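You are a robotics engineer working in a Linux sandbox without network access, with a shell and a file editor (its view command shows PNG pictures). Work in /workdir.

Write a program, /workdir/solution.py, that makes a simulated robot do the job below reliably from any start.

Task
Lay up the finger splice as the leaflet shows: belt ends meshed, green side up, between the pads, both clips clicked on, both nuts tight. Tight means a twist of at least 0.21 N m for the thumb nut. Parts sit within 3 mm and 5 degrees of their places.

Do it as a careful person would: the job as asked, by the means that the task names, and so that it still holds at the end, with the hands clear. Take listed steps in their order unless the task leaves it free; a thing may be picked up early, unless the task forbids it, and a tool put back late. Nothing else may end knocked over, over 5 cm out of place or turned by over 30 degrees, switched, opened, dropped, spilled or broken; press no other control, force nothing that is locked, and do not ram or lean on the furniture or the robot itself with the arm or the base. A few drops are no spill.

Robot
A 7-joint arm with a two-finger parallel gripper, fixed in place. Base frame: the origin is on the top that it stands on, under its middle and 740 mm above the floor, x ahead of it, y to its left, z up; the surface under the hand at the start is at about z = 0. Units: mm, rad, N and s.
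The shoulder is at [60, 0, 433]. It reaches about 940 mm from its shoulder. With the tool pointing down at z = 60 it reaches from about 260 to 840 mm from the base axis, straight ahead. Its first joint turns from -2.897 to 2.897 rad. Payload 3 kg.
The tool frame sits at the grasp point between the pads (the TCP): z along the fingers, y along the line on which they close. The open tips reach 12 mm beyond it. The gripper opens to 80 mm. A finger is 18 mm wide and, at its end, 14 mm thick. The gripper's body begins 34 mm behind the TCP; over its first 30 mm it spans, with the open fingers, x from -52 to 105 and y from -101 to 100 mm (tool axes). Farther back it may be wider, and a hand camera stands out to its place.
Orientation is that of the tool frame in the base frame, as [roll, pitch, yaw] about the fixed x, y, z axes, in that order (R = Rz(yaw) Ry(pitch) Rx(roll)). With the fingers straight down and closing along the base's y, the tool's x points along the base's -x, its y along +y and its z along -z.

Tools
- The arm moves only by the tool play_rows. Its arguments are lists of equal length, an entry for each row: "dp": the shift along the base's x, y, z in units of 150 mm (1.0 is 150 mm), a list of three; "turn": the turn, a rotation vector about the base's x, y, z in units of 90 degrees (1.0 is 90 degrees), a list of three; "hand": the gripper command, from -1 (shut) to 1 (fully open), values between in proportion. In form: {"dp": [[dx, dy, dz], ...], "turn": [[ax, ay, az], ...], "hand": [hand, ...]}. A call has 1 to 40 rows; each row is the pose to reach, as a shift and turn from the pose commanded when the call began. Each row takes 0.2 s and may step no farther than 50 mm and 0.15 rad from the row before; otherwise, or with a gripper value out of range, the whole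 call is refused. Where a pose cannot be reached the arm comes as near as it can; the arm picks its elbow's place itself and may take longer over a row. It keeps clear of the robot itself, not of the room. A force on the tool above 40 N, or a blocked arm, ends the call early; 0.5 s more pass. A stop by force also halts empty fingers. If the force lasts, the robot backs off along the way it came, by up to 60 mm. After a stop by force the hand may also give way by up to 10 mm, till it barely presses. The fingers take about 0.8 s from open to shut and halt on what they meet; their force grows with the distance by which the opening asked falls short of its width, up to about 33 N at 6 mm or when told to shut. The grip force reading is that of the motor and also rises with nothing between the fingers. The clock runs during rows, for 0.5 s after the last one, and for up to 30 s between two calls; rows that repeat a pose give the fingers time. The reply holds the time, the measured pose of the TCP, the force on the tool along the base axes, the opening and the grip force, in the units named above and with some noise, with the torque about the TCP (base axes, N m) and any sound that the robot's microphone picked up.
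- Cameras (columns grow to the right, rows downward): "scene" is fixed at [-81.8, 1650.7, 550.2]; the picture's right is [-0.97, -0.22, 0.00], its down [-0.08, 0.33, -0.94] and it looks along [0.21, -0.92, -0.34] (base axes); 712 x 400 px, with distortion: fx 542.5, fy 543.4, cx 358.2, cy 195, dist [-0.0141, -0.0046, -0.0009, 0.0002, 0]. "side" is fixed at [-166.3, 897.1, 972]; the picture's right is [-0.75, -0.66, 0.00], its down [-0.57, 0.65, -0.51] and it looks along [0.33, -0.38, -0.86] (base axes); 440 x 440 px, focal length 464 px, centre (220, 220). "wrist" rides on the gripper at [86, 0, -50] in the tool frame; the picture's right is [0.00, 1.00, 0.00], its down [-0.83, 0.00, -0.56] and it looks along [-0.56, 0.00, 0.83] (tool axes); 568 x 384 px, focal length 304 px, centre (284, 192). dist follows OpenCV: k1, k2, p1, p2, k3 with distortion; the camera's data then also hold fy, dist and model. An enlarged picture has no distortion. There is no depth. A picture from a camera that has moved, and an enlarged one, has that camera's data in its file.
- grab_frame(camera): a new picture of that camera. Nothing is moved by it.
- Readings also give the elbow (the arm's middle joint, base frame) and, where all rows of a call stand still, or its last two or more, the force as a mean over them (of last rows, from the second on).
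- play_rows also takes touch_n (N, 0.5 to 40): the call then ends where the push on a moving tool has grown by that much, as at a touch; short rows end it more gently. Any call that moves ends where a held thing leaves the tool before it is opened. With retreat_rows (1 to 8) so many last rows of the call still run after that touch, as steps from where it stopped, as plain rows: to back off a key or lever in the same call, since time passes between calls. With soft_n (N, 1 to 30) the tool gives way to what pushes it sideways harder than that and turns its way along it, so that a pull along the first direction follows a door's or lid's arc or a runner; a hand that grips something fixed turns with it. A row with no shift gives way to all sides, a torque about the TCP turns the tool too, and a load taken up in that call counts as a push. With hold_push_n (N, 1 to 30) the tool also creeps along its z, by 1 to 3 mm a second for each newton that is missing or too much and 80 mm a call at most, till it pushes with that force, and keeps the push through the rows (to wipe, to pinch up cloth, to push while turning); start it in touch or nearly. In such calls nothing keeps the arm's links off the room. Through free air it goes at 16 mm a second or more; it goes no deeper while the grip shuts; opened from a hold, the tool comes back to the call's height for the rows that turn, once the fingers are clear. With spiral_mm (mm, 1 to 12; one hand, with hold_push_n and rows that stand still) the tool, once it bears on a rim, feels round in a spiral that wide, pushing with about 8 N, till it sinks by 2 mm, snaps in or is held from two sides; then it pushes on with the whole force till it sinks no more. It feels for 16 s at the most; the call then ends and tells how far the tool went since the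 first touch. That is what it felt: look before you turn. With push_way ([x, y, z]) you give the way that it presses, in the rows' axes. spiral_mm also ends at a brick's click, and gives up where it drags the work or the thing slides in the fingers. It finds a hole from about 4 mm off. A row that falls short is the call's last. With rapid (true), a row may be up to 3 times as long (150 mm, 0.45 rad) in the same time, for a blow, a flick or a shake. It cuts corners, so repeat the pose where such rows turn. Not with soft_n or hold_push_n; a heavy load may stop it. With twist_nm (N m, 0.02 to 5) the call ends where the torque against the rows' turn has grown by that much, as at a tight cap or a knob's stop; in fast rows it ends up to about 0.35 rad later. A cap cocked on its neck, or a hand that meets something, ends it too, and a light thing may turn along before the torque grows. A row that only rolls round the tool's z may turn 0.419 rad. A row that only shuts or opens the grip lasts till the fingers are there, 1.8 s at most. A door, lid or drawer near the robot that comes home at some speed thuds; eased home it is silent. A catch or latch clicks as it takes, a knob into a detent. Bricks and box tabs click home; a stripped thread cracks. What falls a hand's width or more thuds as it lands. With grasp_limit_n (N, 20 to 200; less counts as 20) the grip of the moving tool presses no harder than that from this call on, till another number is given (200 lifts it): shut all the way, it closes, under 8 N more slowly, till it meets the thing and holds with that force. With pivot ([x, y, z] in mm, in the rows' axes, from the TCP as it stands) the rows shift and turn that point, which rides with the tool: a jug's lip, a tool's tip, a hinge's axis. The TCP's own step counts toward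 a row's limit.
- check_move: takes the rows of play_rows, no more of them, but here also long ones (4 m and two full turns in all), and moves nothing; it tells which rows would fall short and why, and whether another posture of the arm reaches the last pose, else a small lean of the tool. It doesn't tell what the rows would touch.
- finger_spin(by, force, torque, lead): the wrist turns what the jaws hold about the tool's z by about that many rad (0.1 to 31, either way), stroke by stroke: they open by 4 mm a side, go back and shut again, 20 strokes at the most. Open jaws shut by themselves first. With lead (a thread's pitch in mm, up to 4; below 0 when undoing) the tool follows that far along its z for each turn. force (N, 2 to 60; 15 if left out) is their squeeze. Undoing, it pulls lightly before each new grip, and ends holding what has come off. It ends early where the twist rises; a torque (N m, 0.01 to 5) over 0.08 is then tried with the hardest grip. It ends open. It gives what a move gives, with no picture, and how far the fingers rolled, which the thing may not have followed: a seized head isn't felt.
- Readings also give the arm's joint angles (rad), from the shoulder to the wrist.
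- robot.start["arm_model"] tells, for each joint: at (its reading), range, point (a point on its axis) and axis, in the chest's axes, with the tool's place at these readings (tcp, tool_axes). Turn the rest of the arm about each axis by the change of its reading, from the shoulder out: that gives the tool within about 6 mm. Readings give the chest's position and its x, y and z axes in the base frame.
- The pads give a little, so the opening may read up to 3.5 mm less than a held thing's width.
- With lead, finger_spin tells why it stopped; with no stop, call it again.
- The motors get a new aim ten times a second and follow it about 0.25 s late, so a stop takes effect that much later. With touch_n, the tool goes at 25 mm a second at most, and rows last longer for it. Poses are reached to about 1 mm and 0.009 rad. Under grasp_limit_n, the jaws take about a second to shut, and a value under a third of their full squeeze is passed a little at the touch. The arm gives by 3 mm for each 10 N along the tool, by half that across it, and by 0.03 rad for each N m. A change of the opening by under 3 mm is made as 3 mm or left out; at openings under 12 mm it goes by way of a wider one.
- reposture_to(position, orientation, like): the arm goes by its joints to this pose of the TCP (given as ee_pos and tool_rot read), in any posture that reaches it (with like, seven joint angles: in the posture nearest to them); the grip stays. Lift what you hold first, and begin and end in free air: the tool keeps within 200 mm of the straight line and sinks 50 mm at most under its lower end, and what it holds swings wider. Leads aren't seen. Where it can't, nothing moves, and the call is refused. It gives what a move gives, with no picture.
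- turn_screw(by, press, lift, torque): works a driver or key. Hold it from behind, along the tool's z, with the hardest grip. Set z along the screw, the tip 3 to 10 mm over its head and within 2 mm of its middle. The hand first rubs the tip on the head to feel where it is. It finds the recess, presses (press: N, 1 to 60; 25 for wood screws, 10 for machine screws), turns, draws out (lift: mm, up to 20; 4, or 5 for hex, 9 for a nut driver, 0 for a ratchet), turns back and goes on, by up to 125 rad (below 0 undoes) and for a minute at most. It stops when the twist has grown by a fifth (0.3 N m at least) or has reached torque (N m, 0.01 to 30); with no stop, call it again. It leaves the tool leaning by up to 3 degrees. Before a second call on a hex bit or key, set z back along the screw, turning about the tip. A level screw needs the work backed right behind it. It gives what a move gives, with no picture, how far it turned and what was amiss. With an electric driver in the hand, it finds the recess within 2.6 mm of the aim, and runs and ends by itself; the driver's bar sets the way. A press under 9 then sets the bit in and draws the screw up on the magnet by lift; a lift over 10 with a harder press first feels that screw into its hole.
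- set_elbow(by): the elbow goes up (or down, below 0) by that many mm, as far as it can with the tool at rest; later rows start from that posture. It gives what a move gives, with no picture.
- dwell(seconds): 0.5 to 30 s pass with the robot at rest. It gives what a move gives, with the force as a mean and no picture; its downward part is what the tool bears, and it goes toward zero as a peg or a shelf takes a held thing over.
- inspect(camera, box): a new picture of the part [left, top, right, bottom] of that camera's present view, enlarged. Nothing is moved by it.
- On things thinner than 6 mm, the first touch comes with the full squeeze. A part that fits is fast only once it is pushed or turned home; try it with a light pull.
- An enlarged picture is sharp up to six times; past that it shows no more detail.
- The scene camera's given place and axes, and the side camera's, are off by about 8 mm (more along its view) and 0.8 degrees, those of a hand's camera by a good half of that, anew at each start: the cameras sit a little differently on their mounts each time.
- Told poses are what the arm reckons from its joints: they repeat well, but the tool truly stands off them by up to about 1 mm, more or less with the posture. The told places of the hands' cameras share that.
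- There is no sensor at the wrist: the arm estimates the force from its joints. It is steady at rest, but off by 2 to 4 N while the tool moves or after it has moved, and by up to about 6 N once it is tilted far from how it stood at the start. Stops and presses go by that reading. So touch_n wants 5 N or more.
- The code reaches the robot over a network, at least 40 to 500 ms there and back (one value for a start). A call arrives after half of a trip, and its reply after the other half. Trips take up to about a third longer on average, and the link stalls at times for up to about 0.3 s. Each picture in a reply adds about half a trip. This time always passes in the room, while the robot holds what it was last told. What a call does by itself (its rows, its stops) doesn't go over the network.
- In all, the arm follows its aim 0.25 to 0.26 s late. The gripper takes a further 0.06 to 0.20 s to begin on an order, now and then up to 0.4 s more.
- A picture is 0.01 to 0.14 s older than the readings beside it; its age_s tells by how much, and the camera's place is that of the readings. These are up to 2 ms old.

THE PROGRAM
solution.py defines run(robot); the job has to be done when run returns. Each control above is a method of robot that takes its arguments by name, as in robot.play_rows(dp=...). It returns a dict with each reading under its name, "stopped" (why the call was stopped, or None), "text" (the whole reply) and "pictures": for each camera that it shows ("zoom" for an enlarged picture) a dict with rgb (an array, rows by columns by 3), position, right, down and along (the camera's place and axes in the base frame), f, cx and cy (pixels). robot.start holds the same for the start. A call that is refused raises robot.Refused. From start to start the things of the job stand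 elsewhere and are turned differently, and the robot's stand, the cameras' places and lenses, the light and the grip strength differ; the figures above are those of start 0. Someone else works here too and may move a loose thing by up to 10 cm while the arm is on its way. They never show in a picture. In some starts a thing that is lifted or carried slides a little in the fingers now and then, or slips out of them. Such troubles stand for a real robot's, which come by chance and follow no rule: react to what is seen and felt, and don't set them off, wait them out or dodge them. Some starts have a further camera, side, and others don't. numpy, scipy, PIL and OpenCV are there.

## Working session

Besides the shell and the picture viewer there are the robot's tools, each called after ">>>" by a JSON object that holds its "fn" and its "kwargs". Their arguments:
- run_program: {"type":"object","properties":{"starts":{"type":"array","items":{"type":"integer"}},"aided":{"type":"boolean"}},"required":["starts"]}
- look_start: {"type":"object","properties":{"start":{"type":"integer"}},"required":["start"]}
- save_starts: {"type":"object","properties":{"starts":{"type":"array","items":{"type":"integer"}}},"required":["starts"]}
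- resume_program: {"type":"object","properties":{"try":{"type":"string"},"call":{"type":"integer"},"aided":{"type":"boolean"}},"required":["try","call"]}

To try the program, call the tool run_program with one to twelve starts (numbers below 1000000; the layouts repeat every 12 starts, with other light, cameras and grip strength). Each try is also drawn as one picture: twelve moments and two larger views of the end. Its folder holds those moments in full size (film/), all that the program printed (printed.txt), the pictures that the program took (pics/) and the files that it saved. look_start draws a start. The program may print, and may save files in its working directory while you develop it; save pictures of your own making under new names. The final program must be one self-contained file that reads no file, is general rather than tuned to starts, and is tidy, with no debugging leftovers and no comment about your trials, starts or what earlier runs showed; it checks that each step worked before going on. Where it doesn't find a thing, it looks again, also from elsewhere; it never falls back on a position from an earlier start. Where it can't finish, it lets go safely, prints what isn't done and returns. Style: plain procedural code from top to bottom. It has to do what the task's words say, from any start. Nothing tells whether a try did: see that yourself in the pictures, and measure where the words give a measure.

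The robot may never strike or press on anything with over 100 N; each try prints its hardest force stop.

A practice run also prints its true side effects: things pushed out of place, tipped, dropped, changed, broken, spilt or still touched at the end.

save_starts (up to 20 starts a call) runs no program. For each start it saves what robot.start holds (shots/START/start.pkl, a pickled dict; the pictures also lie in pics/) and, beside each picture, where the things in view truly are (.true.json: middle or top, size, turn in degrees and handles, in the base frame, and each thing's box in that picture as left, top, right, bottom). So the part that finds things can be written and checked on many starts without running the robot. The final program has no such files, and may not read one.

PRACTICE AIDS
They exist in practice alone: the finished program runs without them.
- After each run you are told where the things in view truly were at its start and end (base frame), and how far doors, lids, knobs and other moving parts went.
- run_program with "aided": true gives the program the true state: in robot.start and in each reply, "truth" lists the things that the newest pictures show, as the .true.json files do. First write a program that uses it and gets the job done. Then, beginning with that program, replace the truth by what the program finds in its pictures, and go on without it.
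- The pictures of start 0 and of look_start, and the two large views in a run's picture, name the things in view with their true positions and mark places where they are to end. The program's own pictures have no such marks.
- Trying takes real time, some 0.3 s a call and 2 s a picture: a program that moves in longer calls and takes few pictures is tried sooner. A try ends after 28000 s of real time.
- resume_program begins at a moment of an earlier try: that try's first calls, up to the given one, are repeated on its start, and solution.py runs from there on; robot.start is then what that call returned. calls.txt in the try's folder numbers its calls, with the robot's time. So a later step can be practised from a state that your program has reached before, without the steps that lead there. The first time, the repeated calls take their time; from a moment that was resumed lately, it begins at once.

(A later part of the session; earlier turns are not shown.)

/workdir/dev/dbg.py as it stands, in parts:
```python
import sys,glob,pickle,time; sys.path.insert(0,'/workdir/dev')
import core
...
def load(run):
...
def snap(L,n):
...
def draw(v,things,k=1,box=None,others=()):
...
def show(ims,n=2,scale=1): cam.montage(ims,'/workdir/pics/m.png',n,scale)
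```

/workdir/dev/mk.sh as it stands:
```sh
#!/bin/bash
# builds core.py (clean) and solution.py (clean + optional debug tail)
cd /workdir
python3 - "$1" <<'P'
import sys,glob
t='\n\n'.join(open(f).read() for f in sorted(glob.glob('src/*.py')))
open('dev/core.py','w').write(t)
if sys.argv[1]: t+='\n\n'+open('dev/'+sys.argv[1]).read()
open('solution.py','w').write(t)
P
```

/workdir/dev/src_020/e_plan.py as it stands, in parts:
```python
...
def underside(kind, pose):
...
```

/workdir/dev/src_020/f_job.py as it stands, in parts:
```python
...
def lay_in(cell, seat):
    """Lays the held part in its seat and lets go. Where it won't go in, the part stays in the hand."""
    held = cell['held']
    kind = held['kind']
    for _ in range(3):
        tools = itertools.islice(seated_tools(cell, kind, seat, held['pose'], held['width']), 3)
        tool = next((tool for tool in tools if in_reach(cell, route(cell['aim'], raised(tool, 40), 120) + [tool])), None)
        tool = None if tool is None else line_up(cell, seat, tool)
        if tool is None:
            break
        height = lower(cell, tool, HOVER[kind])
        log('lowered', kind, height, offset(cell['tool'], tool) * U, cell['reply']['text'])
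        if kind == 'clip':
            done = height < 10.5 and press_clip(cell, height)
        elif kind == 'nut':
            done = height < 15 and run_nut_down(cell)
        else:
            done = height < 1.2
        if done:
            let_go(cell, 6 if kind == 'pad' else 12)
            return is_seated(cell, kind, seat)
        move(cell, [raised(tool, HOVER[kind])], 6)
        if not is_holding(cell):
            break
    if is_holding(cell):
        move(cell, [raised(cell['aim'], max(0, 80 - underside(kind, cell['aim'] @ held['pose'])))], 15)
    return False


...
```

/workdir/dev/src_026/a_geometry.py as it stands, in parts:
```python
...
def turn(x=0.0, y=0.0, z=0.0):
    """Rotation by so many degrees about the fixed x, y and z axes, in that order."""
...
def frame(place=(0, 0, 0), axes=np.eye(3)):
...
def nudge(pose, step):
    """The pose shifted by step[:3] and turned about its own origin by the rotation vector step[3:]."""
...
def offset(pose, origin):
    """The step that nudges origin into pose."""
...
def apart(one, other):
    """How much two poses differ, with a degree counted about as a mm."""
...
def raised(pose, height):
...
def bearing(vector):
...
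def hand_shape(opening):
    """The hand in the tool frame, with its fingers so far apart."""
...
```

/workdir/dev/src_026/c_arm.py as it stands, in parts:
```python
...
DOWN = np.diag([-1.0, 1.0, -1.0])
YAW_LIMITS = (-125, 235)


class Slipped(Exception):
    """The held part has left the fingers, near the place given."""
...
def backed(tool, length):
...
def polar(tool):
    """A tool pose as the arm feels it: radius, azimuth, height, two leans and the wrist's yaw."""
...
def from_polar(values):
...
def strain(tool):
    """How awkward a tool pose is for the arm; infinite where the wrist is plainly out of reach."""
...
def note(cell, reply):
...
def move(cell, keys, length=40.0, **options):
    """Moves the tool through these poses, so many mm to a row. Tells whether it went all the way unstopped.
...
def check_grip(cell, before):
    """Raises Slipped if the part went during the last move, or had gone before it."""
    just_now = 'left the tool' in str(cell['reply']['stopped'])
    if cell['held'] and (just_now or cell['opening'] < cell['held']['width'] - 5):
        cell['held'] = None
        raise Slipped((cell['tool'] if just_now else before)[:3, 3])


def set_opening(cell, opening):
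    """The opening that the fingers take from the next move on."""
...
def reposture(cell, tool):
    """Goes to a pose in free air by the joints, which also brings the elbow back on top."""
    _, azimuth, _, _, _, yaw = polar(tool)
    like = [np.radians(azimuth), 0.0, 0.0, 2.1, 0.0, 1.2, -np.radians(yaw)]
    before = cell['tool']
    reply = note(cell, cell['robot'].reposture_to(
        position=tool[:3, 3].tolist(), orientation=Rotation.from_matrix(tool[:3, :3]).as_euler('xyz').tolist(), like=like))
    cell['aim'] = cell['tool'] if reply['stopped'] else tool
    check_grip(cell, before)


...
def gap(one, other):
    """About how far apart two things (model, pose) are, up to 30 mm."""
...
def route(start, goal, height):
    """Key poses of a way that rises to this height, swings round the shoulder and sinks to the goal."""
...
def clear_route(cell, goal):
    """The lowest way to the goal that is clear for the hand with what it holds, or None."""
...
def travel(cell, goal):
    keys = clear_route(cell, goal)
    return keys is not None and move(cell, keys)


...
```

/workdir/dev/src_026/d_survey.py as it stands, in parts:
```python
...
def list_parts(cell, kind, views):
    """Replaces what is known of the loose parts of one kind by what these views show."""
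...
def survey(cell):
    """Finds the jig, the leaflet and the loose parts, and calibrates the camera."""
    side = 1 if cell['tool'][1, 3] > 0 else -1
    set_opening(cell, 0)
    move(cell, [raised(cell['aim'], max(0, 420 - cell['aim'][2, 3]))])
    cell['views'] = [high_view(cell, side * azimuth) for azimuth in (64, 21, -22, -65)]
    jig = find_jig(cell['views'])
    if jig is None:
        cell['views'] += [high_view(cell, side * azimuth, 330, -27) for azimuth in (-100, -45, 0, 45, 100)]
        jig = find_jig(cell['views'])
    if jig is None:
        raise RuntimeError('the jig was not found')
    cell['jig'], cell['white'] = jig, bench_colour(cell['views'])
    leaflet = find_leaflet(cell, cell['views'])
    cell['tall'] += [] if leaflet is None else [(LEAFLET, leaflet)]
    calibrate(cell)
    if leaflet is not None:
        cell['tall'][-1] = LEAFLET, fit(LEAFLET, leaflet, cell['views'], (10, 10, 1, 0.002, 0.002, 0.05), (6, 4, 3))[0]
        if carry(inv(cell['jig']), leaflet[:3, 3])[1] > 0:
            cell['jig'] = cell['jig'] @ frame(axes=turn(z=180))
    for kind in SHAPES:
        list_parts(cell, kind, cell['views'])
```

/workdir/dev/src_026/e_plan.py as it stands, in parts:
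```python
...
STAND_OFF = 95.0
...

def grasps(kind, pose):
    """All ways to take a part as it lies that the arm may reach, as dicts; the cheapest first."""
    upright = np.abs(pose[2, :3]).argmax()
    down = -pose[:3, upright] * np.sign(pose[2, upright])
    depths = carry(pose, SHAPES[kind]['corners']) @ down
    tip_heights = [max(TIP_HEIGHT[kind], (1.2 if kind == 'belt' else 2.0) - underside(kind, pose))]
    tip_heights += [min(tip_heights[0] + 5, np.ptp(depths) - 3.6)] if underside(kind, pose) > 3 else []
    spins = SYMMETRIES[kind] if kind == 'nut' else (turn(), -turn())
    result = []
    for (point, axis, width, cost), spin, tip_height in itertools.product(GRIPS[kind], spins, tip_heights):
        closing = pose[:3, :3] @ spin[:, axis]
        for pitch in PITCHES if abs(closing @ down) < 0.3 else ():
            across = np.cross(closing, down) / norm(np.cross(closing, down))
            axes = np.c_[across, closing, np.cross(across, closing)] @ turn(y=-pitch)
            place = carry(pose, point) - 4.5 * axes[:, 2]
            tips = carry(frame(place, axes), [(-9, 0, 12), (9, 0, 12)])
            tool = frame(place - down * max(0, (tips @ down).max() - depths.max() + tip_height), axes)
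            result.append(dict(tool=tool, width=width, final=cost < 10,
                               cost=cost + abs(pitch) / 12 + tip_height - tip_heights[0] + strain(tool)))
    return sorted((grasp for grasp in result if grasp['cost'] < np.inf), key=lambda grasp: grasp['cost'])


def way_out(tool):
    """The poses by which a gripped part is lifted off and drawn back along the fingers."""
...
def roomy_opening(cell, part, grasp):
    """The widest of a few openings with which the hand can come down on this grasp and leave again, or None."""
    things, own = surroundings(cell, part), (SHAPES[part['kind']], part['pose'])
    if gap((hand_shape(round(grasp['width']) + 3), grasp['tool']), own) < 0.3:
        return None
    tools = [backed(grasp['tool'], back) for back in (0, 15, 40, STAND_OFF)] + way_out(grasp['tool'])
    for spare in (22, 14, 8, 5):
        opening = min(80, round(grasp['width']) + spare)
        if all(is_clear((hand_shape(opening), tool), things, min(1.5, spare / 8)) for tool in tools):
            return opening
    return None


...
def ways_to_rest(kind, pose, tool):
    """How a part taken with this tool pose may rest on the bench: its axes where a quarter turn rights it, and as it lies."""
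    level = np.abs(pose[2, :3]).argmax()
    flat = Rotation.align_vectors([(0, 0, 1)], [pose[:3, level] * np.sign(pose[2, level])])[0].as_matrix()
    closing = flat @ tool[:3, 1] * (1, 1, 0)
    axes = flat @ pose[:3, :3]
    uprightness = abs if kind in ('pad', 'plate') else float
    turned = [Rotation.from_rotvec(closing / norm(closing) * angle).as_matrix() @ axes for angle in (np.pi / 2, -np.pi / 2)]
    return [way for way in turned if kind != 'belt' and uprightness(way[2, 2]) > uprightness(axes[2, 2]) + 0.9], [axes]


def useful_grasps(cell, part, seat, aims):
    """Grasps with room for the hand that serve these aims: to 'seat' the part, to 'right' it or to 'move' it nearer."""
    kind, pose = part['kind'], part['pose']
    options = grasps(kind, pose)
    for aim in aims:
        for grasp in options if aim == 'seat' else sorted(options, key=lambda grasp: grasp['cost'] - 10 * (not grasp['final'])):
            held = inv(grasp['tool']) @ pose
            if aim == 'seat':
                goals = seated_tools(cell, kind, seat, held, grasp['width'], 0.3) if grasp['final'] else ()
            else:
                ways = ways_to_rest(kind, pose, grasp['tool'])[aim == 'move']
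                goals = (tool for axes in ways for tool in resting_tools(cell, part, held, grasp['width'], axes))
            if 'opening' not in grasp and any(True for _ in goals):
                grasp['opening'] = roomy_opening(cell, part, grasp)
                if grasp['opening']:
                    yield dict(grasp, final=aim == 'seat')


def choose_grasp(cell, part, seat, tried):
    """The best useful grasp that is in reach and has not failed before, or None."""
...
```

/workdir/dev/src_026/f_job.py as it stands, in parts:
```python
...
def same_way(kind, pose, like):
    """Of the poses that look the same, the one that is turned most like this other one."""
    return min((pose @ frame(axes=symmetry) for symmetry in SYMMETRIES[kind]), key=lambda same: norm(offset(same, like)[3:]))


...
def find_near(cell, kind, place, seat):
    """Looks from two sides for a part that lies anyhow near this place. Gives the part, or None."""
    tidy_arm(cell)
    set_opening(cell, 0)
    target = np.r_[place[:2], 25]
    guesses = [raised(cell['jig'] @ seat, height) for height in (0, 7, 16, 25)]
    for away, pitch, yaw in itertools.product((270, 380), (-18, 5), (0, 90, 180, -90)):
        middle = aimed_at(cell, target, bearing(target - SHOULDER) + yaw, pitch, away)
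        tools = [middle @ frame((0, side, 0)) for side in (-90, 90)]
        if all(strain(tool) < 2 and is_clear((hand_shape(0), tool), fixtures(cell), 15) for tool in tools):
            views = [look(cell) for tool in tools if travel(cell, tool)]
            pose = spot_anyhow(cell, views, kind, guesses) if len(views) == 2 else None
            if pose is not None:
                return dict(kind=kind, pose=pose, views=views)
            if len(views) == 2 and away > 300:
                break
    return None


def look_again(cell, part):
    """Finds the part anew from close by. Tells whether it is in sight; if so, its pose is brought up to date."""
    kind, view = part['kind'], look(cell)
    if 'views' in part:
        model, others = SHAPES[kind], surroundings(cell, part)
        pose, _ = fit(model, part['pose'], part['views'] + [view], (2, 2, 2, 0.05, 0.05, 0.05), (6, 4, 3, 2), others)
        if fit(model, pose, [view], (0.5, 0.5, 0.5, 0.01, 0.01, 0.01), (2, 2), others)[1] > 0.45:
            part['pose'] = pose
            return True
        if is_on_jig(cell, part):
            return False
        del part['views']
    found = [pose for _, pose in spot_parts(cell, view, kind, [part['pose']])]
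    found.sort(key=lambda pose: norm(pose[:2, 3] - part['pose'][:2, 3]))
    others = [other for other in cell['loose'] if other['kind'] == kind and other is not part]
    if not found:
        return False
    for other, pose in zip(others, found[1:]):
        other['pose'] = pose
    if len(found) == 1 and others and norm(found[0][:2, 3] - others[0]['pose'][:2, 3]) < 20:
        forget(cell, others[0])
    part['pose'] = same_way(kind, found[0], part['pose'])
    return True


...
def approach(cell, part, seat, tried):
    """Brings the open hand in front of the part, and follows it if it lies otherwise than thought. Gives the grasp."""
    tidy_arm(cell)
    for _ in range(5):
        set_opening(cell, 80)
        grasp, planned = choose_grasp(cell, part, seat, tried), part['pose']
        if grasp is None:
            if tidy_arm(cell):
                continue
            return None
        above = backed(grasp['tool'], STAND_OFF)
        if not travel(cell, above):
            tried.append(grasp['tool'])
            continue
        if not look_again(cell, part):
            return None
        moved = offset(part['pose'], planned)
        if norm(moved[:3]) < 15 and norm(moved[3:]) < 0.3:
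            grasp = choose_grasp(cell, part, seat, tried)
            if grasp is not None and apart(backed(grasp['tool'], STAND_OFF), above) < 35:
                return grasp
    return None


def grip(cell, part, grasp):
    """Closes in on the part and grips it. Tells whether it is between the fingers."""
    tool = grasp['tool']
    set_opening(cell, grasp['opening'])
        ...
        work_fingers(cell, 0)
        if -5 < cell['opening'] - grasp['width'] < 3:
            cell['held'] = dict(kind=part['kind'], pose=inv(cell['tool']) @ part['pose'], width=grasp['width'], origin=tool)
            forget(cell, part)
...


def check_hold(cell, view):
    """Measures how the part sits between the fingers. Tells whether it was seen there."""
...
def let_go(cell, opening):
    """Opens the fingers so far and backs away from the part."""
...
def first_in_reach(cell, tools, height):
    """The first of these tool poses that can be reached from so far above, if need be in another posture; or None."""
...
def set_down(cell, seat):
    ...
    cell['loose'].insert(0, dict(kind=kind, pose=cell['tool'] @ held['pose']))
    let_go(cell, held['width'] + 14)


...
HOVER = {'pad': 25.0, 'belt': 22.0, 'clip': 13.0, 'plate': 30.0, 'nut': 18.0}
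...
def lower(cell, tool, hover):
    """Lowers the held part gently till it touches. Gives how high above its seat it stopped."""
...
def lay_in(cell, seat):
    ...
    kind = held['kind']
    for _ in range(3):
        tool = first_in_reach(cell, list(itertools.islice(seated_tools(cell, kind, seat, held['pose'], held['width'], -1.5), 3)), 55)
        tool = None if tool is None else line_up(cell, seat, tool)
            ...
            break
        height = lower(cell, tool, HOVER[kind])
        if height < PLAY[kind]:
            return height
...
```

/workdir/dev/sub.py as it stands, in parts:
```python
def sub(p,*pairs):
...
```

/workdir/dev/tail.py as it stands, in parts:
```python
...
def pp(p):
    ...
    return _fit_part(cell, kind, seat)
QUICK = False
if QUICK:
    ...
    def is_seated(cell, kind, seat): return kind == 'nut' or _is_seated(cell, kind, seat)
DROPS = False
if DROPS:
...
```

```bash
cd /workdir; cat dev/sub.py; cat > /tmp/e1.py <<'E'
import sys; sys.path.insert(0,'/workdir/dev')
from sub import sub
sub('src/e_plan.py',
'''def grasps(kind, pose):
    """All ways to take a part as it lies that the arm may reach, as dicts; the cheapest first."""
''','''def grasps(kind, pose, twist=0):
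    """All ways to take a part as it lies, as dicts, with the fingers so many degrees askew to its sides."""
''',
'''        closing = pose[:3, :3] @ spin[:, axis]
''','''        closing = turn(z=twist) @ pose[:3, :3] @ spin[:, axis]
''',
'''            result.append(dict(tool=tool, width=width, final=cost < 10,
                               cost=cost + abs(pitch) / 12 + tip_height - tip_heights[0] + strain(tool)))
    return sorted((grasp for grasp in result if grasp['cost'] < np.inf), key=lambda grasp: grasp['cost'])
''','''            effort = abs(pitch) / 12 + abs(twist) / 5 + tip_height - tip_heights[0] + strain(tool)
            result.append(dict(tool=tool, width=width, twist=twist, final=cost < 10, cost=cost + effort))
    return result
''',
'''    if gap((hand_shape(round(grasp['width']) + 3), grasp['tool']), own) < 0.3:
        return None
    tools = [backed(grasp['tool'], back) for back in (0, 15, 40, STAND_OFF)] + way_out(grasp['tool'])
    for spare in (22, 14, 8, 5):
        opening = min(80, round(grasp['width']) + spare)
        if all(''','''    tools = [backed(grasp['tool'], back) for back in (0, 15, 40, STAND_OFF)] + way_out(grasp['tool'])
    for spare in (40, 30, 20) if grasp['twist'] else (22, 14, 8, 5):
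        opening = min(80, round(grasp['width']) + spare)
        if gap((hand_shape(opening - 3 if grasp['twist'] else round(grasp['width']) + 3), grasp['tool']), own) < 0.3:
            break
        if all(''',
'''        for grasp in options if aim == 'seat' else sorted(options, key=lambda grasp: grasp['cost'] - 10 * (not grasp['final'])):
            held''','''        if aim == 'move':
            options += [grasp for twist in (-15, 15, -30, 30) for grasp in grasps(kind, pose, twist)]
        options = [grasp for grasp in options if grasp['cost'] < np.inf]
        for grasp in sorted(options, key=lambda grasp: grasp['cost'] + 10 * (grasp['final'] and aim != 'seat')):
            held''')
sub('src/f_job.py',
'''    return min((pose @ frame(axes=symmetry) for''','''    if kind == 'nut':
        return pose @ frame(axes=turn(z=bearing(inv(pose) @ like[:, 0])))
    return min((pose @ frame(axes=symmetry) for''',
'''            if pose is not None:
                return dict(kind=kind, pose=pose, views=views)
''','''            if pose is not None:
                return dict(kind=kind, pose=same_way(kind, pose, frame(axes=turn(y=80))), views=views)
''',
'''        part['pose'] = pose
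            return True
''' if False else '''            part['pose'] = pose
            return True
''','''            part['pose'] = same_way(kind, pose, part['pose'])
            return True
''',
'''        grasp, planned = choose_grasp(cell, part, seat, tried), part['pose']
''','''        grasp = choose_grasp(cell, part, seat, tried)
''',
'''        above = backed(grasp['tool'], STAND_OFF)
        if not travel(cell, above):
''','''        if not travel(cell, backed(grasp['tool'], STAND_OFF)):
''',
'''        moved = offset(part['pose'], planned)
        if norm(moved[:3]) < 15 and norm(moved[3:]) < 0.3:
            grasp = choose_grasp(cell, part, seat, tried)
            if grasp is not None and apart(backed(grasp['tool'], STAND_OFF), above) < 35:
                return grasp
''','''        tools = [other['tool'] for other in grasps(part['kind'], part['pose'], grasp['twist']) if other['width'] == grasp['width']]
        tool = min(tools, key=lambda tool: apart(tool, grasp['tool']), default=None)
        if tool is not None and apart(tool, grasp['tool']) < 3 + attempt:
            return dict(grasp, tool=tool)
''',
'''    for _ in range(5):
        set_opening(cell, 80)''','''    for attempt in range(5):
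        set_opening(cell, 80)''',
'''        if -5 < cell['opening'] - grasp['width'] < 3:
''','''        if grasp['width'] - 5 < cell['opening'] < (grasp['opening'] - 4 if grasp['twist'] else grasp['width'] + 3):
''',
'''    let_go(cell, held['width'] + 14)
''','''    let_go(cell, cell['opening'] + 16)
''',
'''    for _ in range(3):
        tool = first_in_reach(''','''    for aside in (0, 0.5, -0.5):
        tool = first_in_reach(''',
'''        height = lower(cell, tool, HOVER[kind])
''','''        height = lower(cell, frame(aside * cell['jig'][:3, 1]) @ tool, HOVER[kind])
''')
sub('src/c_arm.py',
'''    return keys is not None and move(cell, keys)
''','''    return keys is not None and move(cell, keys, 20 if cell['held'] else 40)
''')
sub('src/d_survey.py',
'''        list_parts(cell, kind, cell['views'])
''','''        list_parts(cell, kind, cell['views'])
    # What lies close to the jig is taken first, while the jig is still low.
    cell['loose'].sort(key=lambda part: norm(part['pose'][:2, 3] - cell['jig'][:2, 3]))
''')
E
python3 /tmp/e1.py; dev/mk.sh tail.py; cat > /tmp/u2.py <<'E'
import sys; sys.path.insert(0,'/workdir/dev')
from dbg import *
def t(run,n,kind,P,seat):
    L=load(run); c,v=snap(L,n)
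    part=[p for p in c['loose'] if p['kind']==kind][0] if any(p['kind']==kind for p in c['loose']) else dict(kind=kind)
    part['pose']=P
    t0=time.time()
    for g in itertools.islice(useful_grasps(c,part,seat,('seat','right','move')),5):
        r=clear_route(c,backed(g['tool'],STAND_OFF))
        print(polar(g['tool'])*[1,1,1,57.3,57.3,1],g['width'],g['opening'],g['twist'],round(g['cost'],1),g['final'],r is not None)
    print(time.time()-t0)
t('026_start24',157,'pad',frame((130.9,268.2,5.1),turn(z=140.9)),frame((0,0,36)))
t('026_start31',108,'clip',frame((431.6,738.8,8.1),turn(12.7,89.2,-68.3)),frame((-122,0,45.5)))
t('026_start29',372,'nut',same_way('nut',frame((260.3,-125.2,14.9),turn(-94,68.6,-51.2)),frame(axes=turn(y=80))),frame((0,48,62)))
print(pp(same_way('nut',frame((260.3,-125.2,14.9),turn(-94,68.6,-51.2)),frame(axes=turn(y=80)))))
E
python3 /tmp/u2.py
```

```text
def sub(p,*pairs):
    p='/workdir/'+p
    t=open(p).read()
    for a,b in zip(pairs[::2],pairs[1::2]):
        assert t.count(a)==1,(p,a,t.count(a))
        t=t.replace(a,b)
    open(p,'w').write(t)
[278.18  75.17  17.98   1.61   9.87 170.73] 56 80 15 4.2 False True
[278.56  75.15  18.52   2.41  14.81 170.75] 56 80 15 4.6 False True
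[278.93  75.14  18.95   3.21  19.74 170.76] 56 80 15 5.0 False True
[279.29  75.13  19.28   4.01  24.68 170.77] 56 80 15 5.4 False True
[286.03  74.44  17.34   0.74   4.94 171.46] 56 80 15 5.6 False True
2.705735921859741
[824.61  63.44  16.87 -29.05 -34.34 140.88] 29 69 15 18.0 False True
[824.93  63.43  17.02 -24.63 -28.91 140.84] 29 69 15 18.0 False True
[819.41  63.96  16.84 -29.35 -34.08 140.36] 29 69 15 18.1 False True
[819.73  63.94  16.99 -24.89 -28.69 140.33] 29 69 15 18.1 False True
[824.33  63.46  16.5  -33.46 -39.77 140.92] 29 69 15 18.2 False True
0.9008481502532959
[237.01 -30.89  18.98 -22.48  -0.15  72.3 ] 29.5 35 0 2.2 False True
[238.18 -29.97  18.88 -22.48   0.21  71.38] 29.5 35 0 13.1 False True
[ 237.01  -30.89   18.98  -22.48   -0.15 -107.7 ] 29.5 35 0 3.5 False True
[ 236.89  -30.98   19.11  -17.71   -1.72 -107.31] 29.5 38 0 3.9 False True
[ 238.18  -29.97   18.88  -22.48    0.21 -108.62] 29.5 35 0 14.4 False True
0.573307991027832
[ 260.3 -125.2   14.9][-102.1   83.   -59.5]
```

```bash
cd /workdir; sed -i 's/frame(axes=turn(y=80))/frame(axes=turn(y=90))/' src/f_job.py; dev/mk.sh tail.py; sed -i 's/^QUICK = False/QUICK = True/; s/^DROPS = False/DROPS = True/' solution.py; python3 -c "import solution"
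```

```text
(no output)
```

>>> {"fn": "run_program", "kwargs": {"starts": [0,1,2,3,4,7,9,11]}}

```text
start 0: the program ran to its end; ended at 1020 s after 511 calls; force stops 0; side effects: none; picture: runs/027_start0/film.png
truly, at the start (base frame, mm): fingered belt end middle [119.0, 717.0, 17.0], turned -51.0 degrees; silicone pad middle [131.0, 269.0, 5.0], turned -39.0 degrees; fingered belt end middle [176.0, 763.0, 17.0], turned -51.0 degrees; silicone pad middle [242.0, 49.0, 5.0], turned 158.0 degrees; pressure plate middle [376.0, -34.0, 6.0], turned 65.0 degrees; hold-down clip middle [363.0, 694.0, 14.0], turned -77.0 degrees; thumb nut middle [379.0, 233.0, 9.0], turned -58.0 degrees; hold-down clip middle [348.0, 619.0, 14.0], turned -118.0 degrees; thumb nut middle [274.0, 154.0, 9.0], turned -57.0 degrees; leaflet middle [567.0, 428.0, 133.0], turned -101.0 degrees
truly, at the end (base frame, mm): fingered belt end middle [230.0, 517.0, 28.0], turned -90.0 degrees; silicone pad middle [230.0, 451.0, 21.0], turned 90.0 degrees; fingered belt end middle [230.0, 385.0, 28.0], turned 90.0 degrees; silicone pad middle [230.0, 450.0, 36.0], turned 90.0 degrees; pressure plate middle [230.0, 450.0, 47.0], turned -90.0 degrees; hold-down clip middle [230.0, 328.0, 46.0], turned -90.0 degrees; thumb nut middle [278.0, 450.0, 69.0], turned 140.0 degrees; hold-down clip middle [230.0, 572.0, 46.0], turned 90.0 degrees; thumb nut middle [182.0, 450.0, 69.0], turned 119.0 degrees; belt rest middle [142.0, 748.0, 7.0], turned -52.0 degrees; leaflet middle [567.0, 428.0, 133.0], turned -101.0 degrees
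The splice is laid up.

start 1: the program ran to its end; ended at 916 s after 502 calls; force stops 0; side effects: none; picture: runs/027_start1/film.png
truly, at the start (base frame, mm): fingered belt end middle [616.0, 545.0, 17.0], turned -102.0 degrees; silicone pad middle [287.0, 198.0, 5.0], turned -92.0 degrees; fingered belt end middle [688.0, 529.0, 17.0], turned -102.0 degrees; silicone pad middle [319.0, 9.0, 5.0], turned -107.0 degrees; pressure plate middle [568.0, 98.0, 6.0], turned 14.0 degrees; hold-down clip middle [726.0, 391.0, 9.0], turned 33.0 degrees; thumb nut middle [459.0, -42.0, 9.0], turned -121.0 degrees; hold-down clip middle [726.0, 276.0, 9.0], turned -24.0 degrees; thumb nut middle [415.0, -87.0, 9.0], turned -151.0 degrees; leaflet middle [739.0, -7.0, 133.0], turned -136.0 degrees
truly, at the end (base frame, mm): fingered belt end middle [528.0, 273.0, 28.0], turned -135.0 degrees; silicone pad middle [481.0, 227.0, 21.0], turned -135.0 degrees; fingered belt end middle [434.0, 179.0, 28.0], turned 45.0 degrees; silicone pad middle [481.0, 227.0, 36.0], turned 45.0 degrees; pressure plate middle [481.0, 226.0, 47.0], turned 45.0 degrees; hold-down clip middle [395.0, 140.0, 46.0], turned 45.0 degrees; thumb nut middle [515.0, 192.0, 69.0], turned 52.0 degrees; hold-down clip middle [567.0, 313.0, 46.0], turned 45.0 degrees; thumb nut middle [447.0, 260.0, 69.0], turned -82.0 degrees; leaflet middle [739.0, -7.0, 133.0], turned -136.0 degrees; belt rest middle [654.0, 546.0, 7.0], turned -102.0 degrees
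The splice is laid up.

start 2: the program ran to its end; ended at 809 s after 426 calls; force stops 0; side effects: none; picture: runs/027_start2/film.png
truly, at the start (base frame, mm): fingered belt end middle [559.0, 470.0, 17.0], turned -121.0 degrees; silicone pad middle [239.0, 20.0, 5.0], turned -132.0 degrees; fingered belt end middle [622.0, 432.0, 17.0], turned -121.0 degrees; silicone pad middle [277.0, -66.0, 5.0], turned -153.0 degrees; pressure plate middle [258.0, -286.0, 6.0], turned -25.0 degrees; hold-down clip middle [709.0, 267.0, 9.0], turned -134.0 degrees; thumb nut middle [320.0, -137.0, 9.0], turned 162.0 degrees; hold-down clip middle [834.0, 274.0, 14.0], turned -135.0 degrees; thumb nut middle [229.0, -123.0, 9.0], turned -108.0 degrees; leaflet middle [641.0, -87.0, 133.0], turned -146.0 degrees
truly, at the end (base frame, mm): fingered belt end middle [434.0, 109.0, 28.0], turned 45.0 degrees; silicone pad middle [481.0, 156.0, 21.0], turned 45.0 degrees; fingered belt end middle [528.0, 202.0, 28.0], turned -135.0 degrees; silicone pad middle [481.0, 155.0, 36.0], turned -135.0 degrees; pressure plate middle [480.0, 155.0, 47.0], turned 45.0 degrees; hold-down clip middle [567.0, 242.0, 46.0], turned 45.0 degrees; thumb nut middle [515.0, 122.0, 69.0], turned -155.0 degrees; hold-down clip middle [395.0, 69.0, 46.0], turned 45.0 degrees; thumb nut middle [447.0, 189.0, 69.0], turned -128.0 degrees; leaflet middle [641.0, -87.0, 133.0], turned -146.0 degrees; belt rest middle [594.0, 459.0, 7.0], turned -121.0 degrees
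The splice is laid up.

start 3: the program ran to its end; ended at 1153 s after 576 calls; force stops 0; side effects: none; picture: runs/027_start3/film.png
truly, at the start (base frame, mm): fingered belt end middle [680.0, 431.0, 17.0], turned -141.0 degrees; silicone pad middle [243.0, 128.0, 5.0], turned -162.0 degrees; fingered belt end middle [727.0, 374.0, 17.0], turned -141.0 degrees; silicone pad middle [187.0, -52.0, 5.0], turned -128.0 degrees; pressure plate middle [435.0, -66.0, 6.0], turned 161.0 degrees; hold-down clip middle [681.0, 221.0, 9.0], turned 45.0 degrees; thumb nut middle [353.0, -21.0, 9.0], turned -142.0 degrees; hold-down clip middle [807.0, 302.0, 9.0], turned -80.0 degrees; thumb nut middle [308.0, -50.0, 9.0], turned -165.0 degrees; leaflet middle [668.0, -120.0, 133.0], turned -140.0 degrees
truly, at the end (base frame, mm): fingered belt end middle [435.0, 109.0, 28.0], turned 45.0 degrees; silicone pad middle [481.0, 156.0, 21.0], turned -135.0 degrees; fingered belt end middle [528.0, 202.0, 28.0], turned -135.0 degrees; silicone pad middle [481.0, 156.0, 36.0], turned -135.0 degrees; pressure plate middle [481.0, 156.0, 47.0], turned 45.0 degrees; hold-down clip middle [567.0, 242.0, 46.0], turned 45.0 degrees; thumb nut middle [515.0, 122.0, 69.0], turned 0.0 degrees; hold-down clip middle [395.0, 69.0, 46.0], turned -135.0 degrees; thumb nut middle [447.0, 190.0, 69.0], turned 21.0 degrees; leaflet middle [668.0, -120.0, 133.0], turned -140.0 degrees; belt rest middle [711.0, 407.0, 7.0], turned -141.0 degrees
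The splice is laid up.

start 4: the program ran to its end; ended at 947 s after 506 calls; force stops 0; side effects: none; picture: runs/027_start4/film.png
truly, at the start (base frame, mm): fingered belt end middle [585.0, 331.0, 17.0], turned -146.0 degrees; silicone pad middle [256.0, -143.0, 5.0], turned -110.0 degrees; fingered belt end middle [626.0, 269.0, 17.0], turned -146.0 degrees; silicone pad middle [137.0, -175.0, 5.0], turned -143.0 degrees; pressure plate middle [445.0, -78.0, 6.0], turned -75.0 degrees; hold-down clip middle [623.0, 47.0, 9.0], turned -34.0 degrees; thumb nut middle [334.0, -225.0, 9.0], turned -170.0 degrees; hold-down clip middle [820.0, 270.0, 9.0], turned 16.0 degrees; thumb nut middle [186.0, -212.0, 9.0], turned 158.0 degrees; belt rest middle [613.0, 305.0, 7.0], turned -146.0 degrees
truly, at the end (base frame, mm): fingered belt end middle [364.0, 38.0, 28.0], turned 45.0 degrees; silicone pad middle [410.0, 85.0, 21.0], turned 45.0 degrees; fingered belt end middle [457.0, 132.0, 28.0], turned -135.0 degrees; silicone pad middle [410.0, 85.0, 36.0], turned -135.0 degrees; pressure plate middle [411.0, 85.0, 47.0], turned 45.0 degrees; hold-down clip middle [496.0, 171.0, 46.0], turned 45.0 degrees; thumb nut middle [444.0, 51.0, 69.0], turned -125.0 degrees; hold-down clip middle [324.0, -1.0, 46.0], turned -135.0 degrees; thumb nut middle [376.0, 119.0, 69.0], turned -69.0 degrees; belt rest middle [613.0, 304.0, 7.0], turned -146.0 degrees
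The splice is laid up.

start 7: the program ran to its end; ended at 4 s after 3 calls; force stops 0; side effects: none; picture: runs/027_start7/film.png
truly, at the start (base frame, mm): fingered belt end middle [131.0, 784.0, 17.0], turned -109.0 degrees; silicone pad middle [78.0, 310.0, 5.0], turned -125.0 degrees; fingered belt end middle [201.0, 760.0, 17.0], turned -109.0 degrees; silicone pad middle [192.0, 77.0, 5.0], turned -101.0 degrees; pressure plate middle [372.0, 382.0, 6.0], turned -131.0 degrees; hold-down clip middle [369.0, 687.0, 14.0], turned -95.0 degrees; thumb nut middle [290.0, 155.0, 9.0], turned -4.0 degrees; hold-down clip middle [432.0, 738.0, 9.0], turned -81.0 degrees; thumb nut middle [414.0, 133.0, 9.0], turned -124.0 degrees
truly, at the end (base frame, mm): fingered belt end middle [131.0, 784.0, 17.0], turned -109.0 degrees; silicone pad middle [78.0, 310.0, 5.0], turned -125.0 degrees; fingered belt end middle [201.0, 760.0, 17.0], turned -109.0 degrees; silicone pad middle [192.0, 77.0, 5.0], turned -101.0 degrees; pressure plate middle [372.0, 382.0, 6.0], turned -131.0 degrees; hold-down clip middle [369.0, 687.0, 14.0], turned -95.0 degrees; thumb nut middle [290.0, 155.0, 9.0], turned -4.0 degrees; hold-down clip middle [432.0, 738.0, 9.0], turned -81.0 degrees; thumb nut middle [414.0, 133.0, 9.0], turned -124.0 degrees
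Stopped: it found no way there; nothing moved. Not done: lower pad, left belt end, right belt end, left clip, right clip, upper pad, pressure plate, back nut, front nut

start 9: the program ran to its end; ended at 916 s after 498 calls; force stops 0; side effects: none; picture: runs/027_start9/film.png
truly, at the start (base frame, mm): fingered belt end middle [757.0, -105.0, 17.0], turned -146.0 degrees; silicone pad middle [230.0, -246.0, 5.0], turned -151.0 degrees; fingered belt end middle [799.0, -166.0, 17.0], turned -146.0 degrees; silicone pad middle [144.0, -150.0, 5.0], turned -54.0 degrees; pressure plate middle [374.0, -372.0, 6.0], turned -110.0 degrees; hold-down clip middle [687.0, -305.0, 14.0], turned -158.0 degrees; thumb nut middle [152.0, -337.0, 9.0], turned -151.0 degrees; hold-down clip middle [714.0, -389.0, 9.0], turned 61.0 degrees; thumb nut middle [119.0, -271.0, 9.0], turned -162.0 degrees
truly, at the end (base frame, mm): fingered belt end middle [517.0, -230.0, 28.0], turned -180.0 degrees; silicone pad middle [450.0, -230.0, 21.0], turned 180.0 degrees; fingered belt end middle [384.0, -230.0, 28.0], turned 0.0 degrees; silicone pad middle [450.0, -230.0, 36.0], turned 180.0 degrees; pressure plate middle [450.0, -231.0, 47.0], turned 0.0 degrees; hold-down clip middle [572.0, -230.0, 46.0], turned 0.0 degrees; thumb nut middle [450.0, -182.0, 69.0], turned -100.0 degrees; hold-down clip middle [328.0, -230.0, 46.0], turned -180.0 degrees; thumb nut middle [450.0, -278.0, 69.0], turned -101.0 degrees; leaflet middle [428.0, -561.0, 133.0], turned 175.0 degrees; belt rest middle [786.0, -131.0, 7.0], turned -146.0 degrees
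The splice is laid up.

start 11: the program ran to its end; ended at 443 s after 138 calls; force stops 0; side effects: none; picture: runs/027_start11/film.png
truly, at the start (base frame, mm): fingered belt end middle [758.0, -187.0, 17.0], turned 177.0 degrees; silicone pad middle [219.0, -228.0, 5.0], turned 107.0 degrees; fingered belt end middle [754.0, -261.0, 17.0], turned 177.0 degrees; silicone pad middle [64.0, -331.0, 5.0], turned 171.0 degrees; pressure plate middle [271.0, -24.0, 6.0], turned -109.0 degrees; hold-down clip middle [674.0, -435.0, 14.0], turned 167.0 degrees; thumb nut middle [233.0, -297.0, 9.0], turned 177.0 degrees; hold-down clip middle [767.0, -414.0, 9.0], turned 30.0 degrees; thumb nut middle [5.0, -230.0, 9.0], turned -7.0 degrees
truly, at the end (base frame, mm): fingered belt end middle [758.0, -188.0, 17.0], turned 177.0 degrees; silicone pad middle [450.0, -230.0, 21.0], turned -179.0 degrees; fingered belt end middle [562.0, -274.0, 32.0], turned 161.0 degrees; silicone pad middle [64.0, -331.0, 5.0], turned 171.0 degrees; pressure plate middle [271.0, -24.0, 6.0], turned -109.0 degrees; hold-down clip middle [674.0, -435.0, 14.0], turned 167.0 degrees; thumb nut middle [233.0, -297.0, 9.0], turned 177.0 degrees; hold-down clip middle [767.0, -414.0, 9.0], turned 30.0 degrees; thumb nut middle [5.0, -230.0, 9.0], turned -7.0 degrees; belt rest middle [765.0, -225.0, 7.0], turned 177.0 degrees; leaflet middle [378.0, -494.0, 133.0], turned -170.0 degrees
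Stopped: the belt would not go in. Not done: left belt end, right belt end, left clip, right clip, upper pad, pressure plate, back nut, front nut
```

```bash
cd /workdir; cat runs/027_start7/trace.txt; cat > /tmp/u3.py <<'E'
import sys; sys.path.insert(0,'/workdir/dev')
from dbg import *
for r in ['027_start7','026_start31','021_start19']:
    L=load(r); print(r,L[0]['ee_pos'],L[0]['joint angles'])
    for n in range(3):
        name,kw,rep=L[1][n]; print(name,{k:np.round(v,2) for k,v in kw.items() if k in('position','orientation','like')}, rep if isinstance(rep,str) else (rep['ee_pos'],rep['joint angles']))
E
python3 /tmp/u3.py;  f(){ sed -n "/STEP $2/,/STEP $(($2+1))/p" runs/027_start$1/trace.txt | sed -E 's/ +/ /g; s/choose_grasp/cg/; s/look_again/la/; s/check_hold/ch/' | grep -v TOUCH | cut -c1-${3:-140}; }; f 11 1 170 | head -22
```

```text
[1 2s] REFUSED reposture_to it found no way there; nothing moved
027_start7 [-80.2, 325.8, 301.2] [0.853, -0.892, 1.222, 2.758, 0.983, 1.065, 1.267]
play_rows {} ([-79.4, 325.5, 420.0], [0.866, -1.061, 0.937, 2.606, 0.787, 1.414, 1.293])
reposture_to {'position': array([209.54, 303.44, 597.33]), 'orientation': array([-3.14, -0.3 , -2.02]), 'like': array([ 1.11,  0.  ,  0.  ,  2.1 ,  0.  ,  1.2 , -0.  ])} it found no way there; nothing moved
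play_rows {} ([-80.3, 325.2, 520.1], [0.806, -1.063, 0.784, 2.393, 0.66, 1.635, 1.306])
026_start31 [-31.1, 417.2, 364.0] [1.031, -0.368, 0.749, 2.545, 0.318, 0.897, 1.541]
play_rows {} ([-30.7, 416.7, 420.1], [1.045, -0.463, 0.691, 2.466, 0.332, 1.065, 1.518])
reposture_to {'position': array([209.89, 304.  , 597.26]), 'orientation': array([-3.14, -0.3 , -2.02]), 'like': array([ 1.11,  0.  ,  0.  ,  2.1 ,  0.  ,  1.2 , -0.  ])} ([209.6, 303.6, 597.6], [1.061, -0.478, 0.038, 2.082, 0.014, 1.833, -0.019])
[58 102s] STEP 1 belt
[59 102s] cg belt polar [747.33 -20.58 22.54 0. 0.01 17.21] w 40 open 62 cost 0.0 final True 
[61 107s] la True [ 753.4 -262.8 17. ][ 0. 0.1 176.6] 
[64 113s] grip True opening 39.1 held [ 6.2 -0. 6.1][-180. 0. 0.2] 
[66 115s] ch True [ 5.6 -0.1 5.9][180. 0.2 0.1] sup 0.88 
[68 117s] FORCED DROP at [129.1 -12.8 80.3][ 0.1 -0. 178.8]
[73 128s] tidy_arm done 
[77 132s] find_near belt near [ 584.5 -243.8 86.5] -> [ 562. -275.3 32.8][-44.3 -0.1 161.2] in jig [112.2 -44.3 32.4][-44.3 -0.1 161.2] off [90.5 18.74] (3.4s)
[77 132s] cg belt None (12.9s)
[81 154s] find_near belt near [ 561.97 -275.33 32.78] -> [ 562.1 -275.3 32.1][-44.2 -0.2 161.1] in jig [112.3 -44.3 31.7][-44.2 -0.2 161.1] off [90.6 18.14] (3.7s)
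[81 154s] cg belt None (12.9s)
[85 175s] find_near belt near [ 562.11 -275.3 32.14] -> [ 562.2 -275.3 32.7][-44.3 -0.2 161.2] in jig [112.4 -44.3 32.3][-44.3 -0.2 161.2] off [90.64 18.7 ] (3.8s)
[85 175s] cg belt None (12.6s)
[89 196s] find_near belt near [ 562.18 -275.32 32.66] -> [ 561.7 -275.4 32.5][-44.2 -0.1 161.2] in jig [111.9 -44.4 32.1][-44.2 -0.1 161.2] off [90.43 18.39] (3.9s)
[89 196s] cg belt None (12.8s)
[93 218s] find_near belt near [ 561.7 -275.39 32.53] -> [ 561.9 -275.4 32.2][-44.2 0. 161.1] in jig [112.2 -44.4 31.8][-44.2 0. 161.1] off [90.6 18.02] (3.6s)
[93 218s] cg belt None (12.5s)
[97 239s] find_near belt near [ 561.94 -275.43 32.21] -> [ 561.9 -275.1 32.4][-44.3 -0.1 161.1] in jig [112.1 -44.1 32. ][-44.3 -0.1 161.1] off [90.35 18.38] (3.9s)
[97 239s] cg belt None (12.8s)
[101 260s] find_near belt near [ 561.88 -275.11 32.44] -> [ 562.3 -275.2 32. ][-44.2 -0. 161.1] in jig [112.5 -44.2 31.6][-44.3 -0. 161.1] off [90.61 17.84] (3.8s)
[101 260s] cg belt None (11.8s)
[105 281s] find_near belt near [ 562.26 -275.24 32.02] -> [ 562. -275.1 32. ][-44.1 0. 161.2] in jig [112.2 -44.1 31.6][-44.2 0. 161.2] off [90.25 17.84] (3.2s)Traceback (most recent call last):
  File "/tmp/u3.py", line 6, in <module>
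    name,kw,rep=L[1][n]; print(name,{k:np.round(v,2) for k,v in kw.items() if k in('position','orientation','like')}, rep if isinstance(rep,str) else (rep['ee_pos'],rep['joint angles']))
                                                                                                                                                       ~~~^^^^^^^^^^
KeyError: 'ee_pos'
```

```bash
cd /workdir; cat > /tmp/u4.py <<'E'
import sys; sys.path.insert(0,'/workdir/dev')
from dbg import *
L=load('027_start11')
ns=sorted(L[2])[-2:]
ims=[]
for n in ns:
    c,v=snap(L,n); ims.append(draw(v,[],1))
show(ims,2)
E
python3 /tmp/u4.py
```

```text
(no output)
```

View /workdir/pics/m.png

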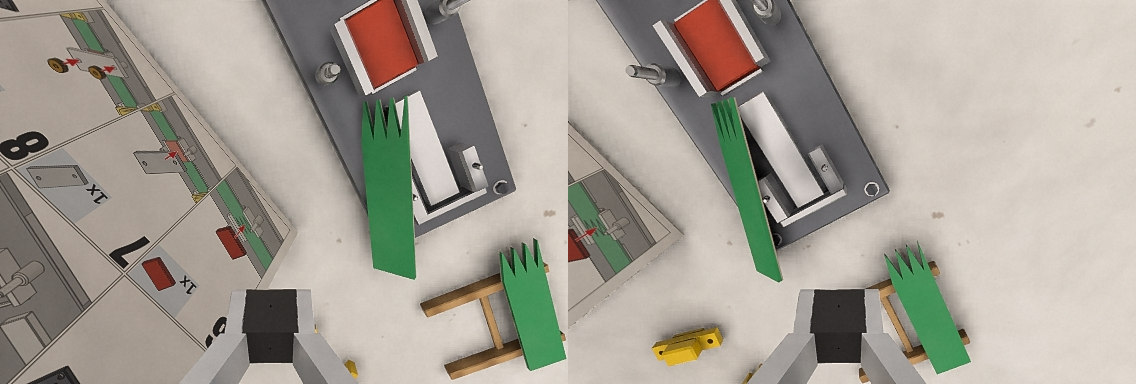

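```bash
cd /workdir; cat > /tmp/e2.py <<'E'
import sys; sys.path.insert(0,'/workdir/dev')
from sub import sub
sub('src/e_plan.py',
'''def grasps(kind, pose, twist=0):
    """All ways to take a part as it lies, as dicts, with the fingers so many degrees askew to its sides."""
''','''def levelled(kind, pose):
    """The pose of a part if it settled on its nearest side, as low as it reaches now."""
    upright = 2 if kind == 'belt' else np.abs(pose[2, :3]).argmax()
    settle = Rotation.align_vectors([(0, 0, 1)], [pose[:3, upright] * np.copysign(1, pose[2, upright])])[0]
    level = nudge(pose, np.r_[0, 0, 0, settle.as_rotvec()])
    return raised(level, underside(kind, pose) - underside(kind, level))


def grasps(kind, pose, twist=None):
    """All ways to take a part as it lies, as dicts.

    With a twist they are rough ones: the fingers close level, and so many degrees askew to the part's sides.
    """
    rough = twist is not None
    pose = levelled(kind, pose) if rough else pose
''',
'''        closing = turn(z=twist) @ pose''','''        closing = turn(z=twist or 0) @ pose''',
'''abs(twist) / 5 + tip_height''','''rough + abs(twist or 0) / 5 + tip_height''',
'''dict(tool=tool, width=width, twist=twist, final=cost < 10, cost=cost + effort))''',
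'''dict(tool=tool, pose=pose, width=width, twist=twist, rough=rough, final=cost < 10, cost=cost + effort))''',
'''if grasp['twist'] else (22, 14, 8, 5)''','''if grasp['rough'] else (22, 14, 8, 5)''',
'''opening - 3 if grasp['twist'] else''','''opening - 3 if grasp['rough'] else''',
'''    level = np.abs(pose[2, :3]).argmax()
    flat = Rotation.align_vectors([(0, 0, 1)], [pose[:3, level] * np.sign(pose[2, level])])[0].as_matrix()
    closing = flat @ tool[:3, 1] * (1, 1, 0)
    axes = flat @ pose[:3, :3]
''','''    axes = levelled(kind, pose)[:3, :3]
    closing = axes @ pose[:3, :3].T @ tool[:3, 1] * (1, 1, 0)
''',
'''(-15, 15, -30, 30) for''','''(0, -15, 15, -30, 30) for''',
'''            held = inv(grasp['tool']) @ pose
''','''            held = inv(grasp['tool']) @ grasp['pose']
''',
'''ways_to_rest(kind, pose, grasp['tool'])[aim == 'move']''','''ways_to_rest(kind, grasp['pose'], grasp['tool'])[aim == 'move']''')
sub('src/f_job.py',
'''        tools = [other['tool'] for other in grasps(part['kind'], part['pose'], grasp['twist']) if other['width'] == grasp['width']]
        tool = min(tools, key=lambda tool: apart(tool, grasp['tool']), default=None)
        if tool is not None and apart(tool, grasp['tool']) < 3 + attempt:
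            return dict(grasp, tool=tool)
''','''        others = sorted(grasps(part['kind'], part['pose'], grasp['twist']), key=lambda other: apart(other['tool'], grasp['tool']))
        for other in others[:1]:
            if other['width'] == grasp['width'] and apart(other['tool'], grasp['tool']) < 3 + attempt:
                return dict(grasp, tool=other['tool'], pose=other['pose'])
''',
'''        if grasp['width'] - 5 < cell['opening'] < (grasp['opening'] - 4 if grasp['twist'] else grasp['width'] + 3):
            cell['held'] = dict(kind=part['kind'], pose=inv(cell['tool']) @ part['pose'],''',
'''        least, most = (EMPTY, grasp['opening'] - 4) if grasp['rough'] else (grasp['width'] - 5, grasp['width'] + 3)
        if least < cell['opening'] < most:
            cell['held'] = dict(kind=part['kind'], pose=inv(cell['tool']) @ grasp['pose'],''')
sub('src/c_arm.py',
'''YAW_LIMITS = (-125, 235)
''','''YAW_LIMITS = (-125, 235)
# Shut fingers whose opening reads less than this hold nothing.
EMPTY = 2.5
''',
'''cell['opening'] < cell['held']['width'] - 5)''','''cell['opening'] < EMPTY)''',
'''    """Goes to a pose in free air by the joints, which also brings the elbow back on top."""
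''','''    """Goes to a pose in free air by the joints, which also brings the elbow back on top.

    Where the arm finds no such way, it goes part of the way by rows and tries again from there.
    """
''',
'''    before = cell['tool']
    reply = note(cell, cell['robot'].reposture_to(
        position=tool[:3, 3].tolist(), orientation=Rotation.from_matrix(tool[:3, :3]).as_euler('xyz').tolist(), like=like))
    cell['aim'] = cell['tool'] if reply['stopped'] else tool
    check_grip(cell, before)
''','''    orientation = Rotation.from_matrix(tool[:3, :3]).as_euler('xyz').tolist()
    for share in (0.4, 0.6, 1.0):
        before = cell['tool']
        try:
            reply = note(cell, cell['robot'].reposture_to(position=tool[:3, 3].tolist(), orientation=orientation, like=like))
        except cell['robot'].Refused:
            move(cell, route(before, from_polar((1 - share) * polar(before) + share * polar(tool)), 0))
            continue
        cell['aim'] = cell['tool'] if reply['stopped'] else tool
        check_grip(cell, before)
        return
''')
E
python3 /tmp/e2.py; dev/mk.sh tail.py; sed -i 's/^t(/#t(/; s/^print(pp/#/' /tmp/u2.py; cat >> /tmp/u2.py <<'E'
t('027_start11',77,'belt',frame((562,-275.3,32.8),turn(-44.3,-.1,161.2)),frame((66,0,28.5),turn(z=180)))
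t('026_start24',157,'pad',frame((130.9,268.2,5.1),turn(z=140.9)),frame((0,0,36)))
E
python3 /tmp/u2.py; for s in 0 1 2 3 4 9; do echo -n "$s: "; grep fit_part runs/027_start$s/trace.txt | sed -E 's/\[([0-9]+) .*=== ([a-z]+).*/\2@\1/' | tr '\n' ' '; echo; grep -c "cg.*None\|choose_grasp.*None" runs/027_start$s/trace.txt;  grep -E "search|find_near.*None|grip False|look_again False|is_seated False|check_hold False|FAILED|force on the tool was|40 N" runs/027_start$s/trace.txt | sed -E 's/ +/ /g' | cut -c1-110 | head -8; done
```

```text
[632.93 -27.79  26.79   1.56  -9.88   8.95] 40 80 0 13.8 False True
[635.22 -27.76  27.76  -3.1   19.76   8.91] 40 80 0 14.7 False True
[632.93 -27.79  26.79   1.56  -9.88 188.95] 40 80 0 14.8 False True
[634.85 -27.76  27.33  -2.33  14.82 188.92] 40 80 0 15.2 False True
[635.92 -27.75  28.3   -4.64  29.64   8.9 ] 40 80 0 15.5 False True
3.6535110473632812
[278.18  75.17  17.98   1.61   9.87 170.73] 56 80 15 5.2 False True
[278.56  75.15  18.52   2.41  14.81 170.75] 56 80 15 5.6 False True
[278.93  75.14  18.95   3.21  19.74 170.76] 56 80 15 6.0 False True
[279.29  75.13  19.28   4.01  24.68 170.77] 56 80 15 6.4 False True
[286.03  74.44  17.34   0.74   4.94 171.46] 56 80 15 6.6 False True
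4.24824333190918
0: pad@62 belt@102 belt@139 clip@202 clip@302 pad@355 plate@393 nut@426 nut@510 
0
1: pad@71 belt@107 belt@143 clip@220 clip@311 pad@345 plate@380 nut@413 nut@501 
0
[50 94s] grip False opening 77.5 held 
2: pad@63 belt@99 belt@134 clip@198 clip@280 pad@331 plate@351 nut@376 nut@425 
0
3: pad@89 belt@123 belt@170 clip@233 clip@337 pad@391 plate@445 nut@517 nut@575 
0
[66 136s] grip False opening 77.4 held 
4: pad@59 belt@93 belt@129 clip@229 clip@329 pad@367 plate@402 nut@427 nut@505 
0
[137 251s] grip False opening 51.1 held 
9: pad@72 belt@108 belt@143 clip@206 clip@289 pad@345 plate@382 nut@433 nut@497 
1
[323 587s] look_again False [ 455.8 -249.7 43.6][-13.8 6.6 -4.3] 
```

```bash
cd /workdir; grep -h "heard" runs/026*/trace.txt runs/027*/trace.txt | sed -E 's/.*heard: ([a-z, ]+).*/\1/' | sort | uniq -c; sed -i 's/^QUICK = False/QUICK = True/; s/^DROPS = False/DROPS = True/' solution.py; python3 -c "import solution"
```

```text
     36 snap 
      2 thud 
```

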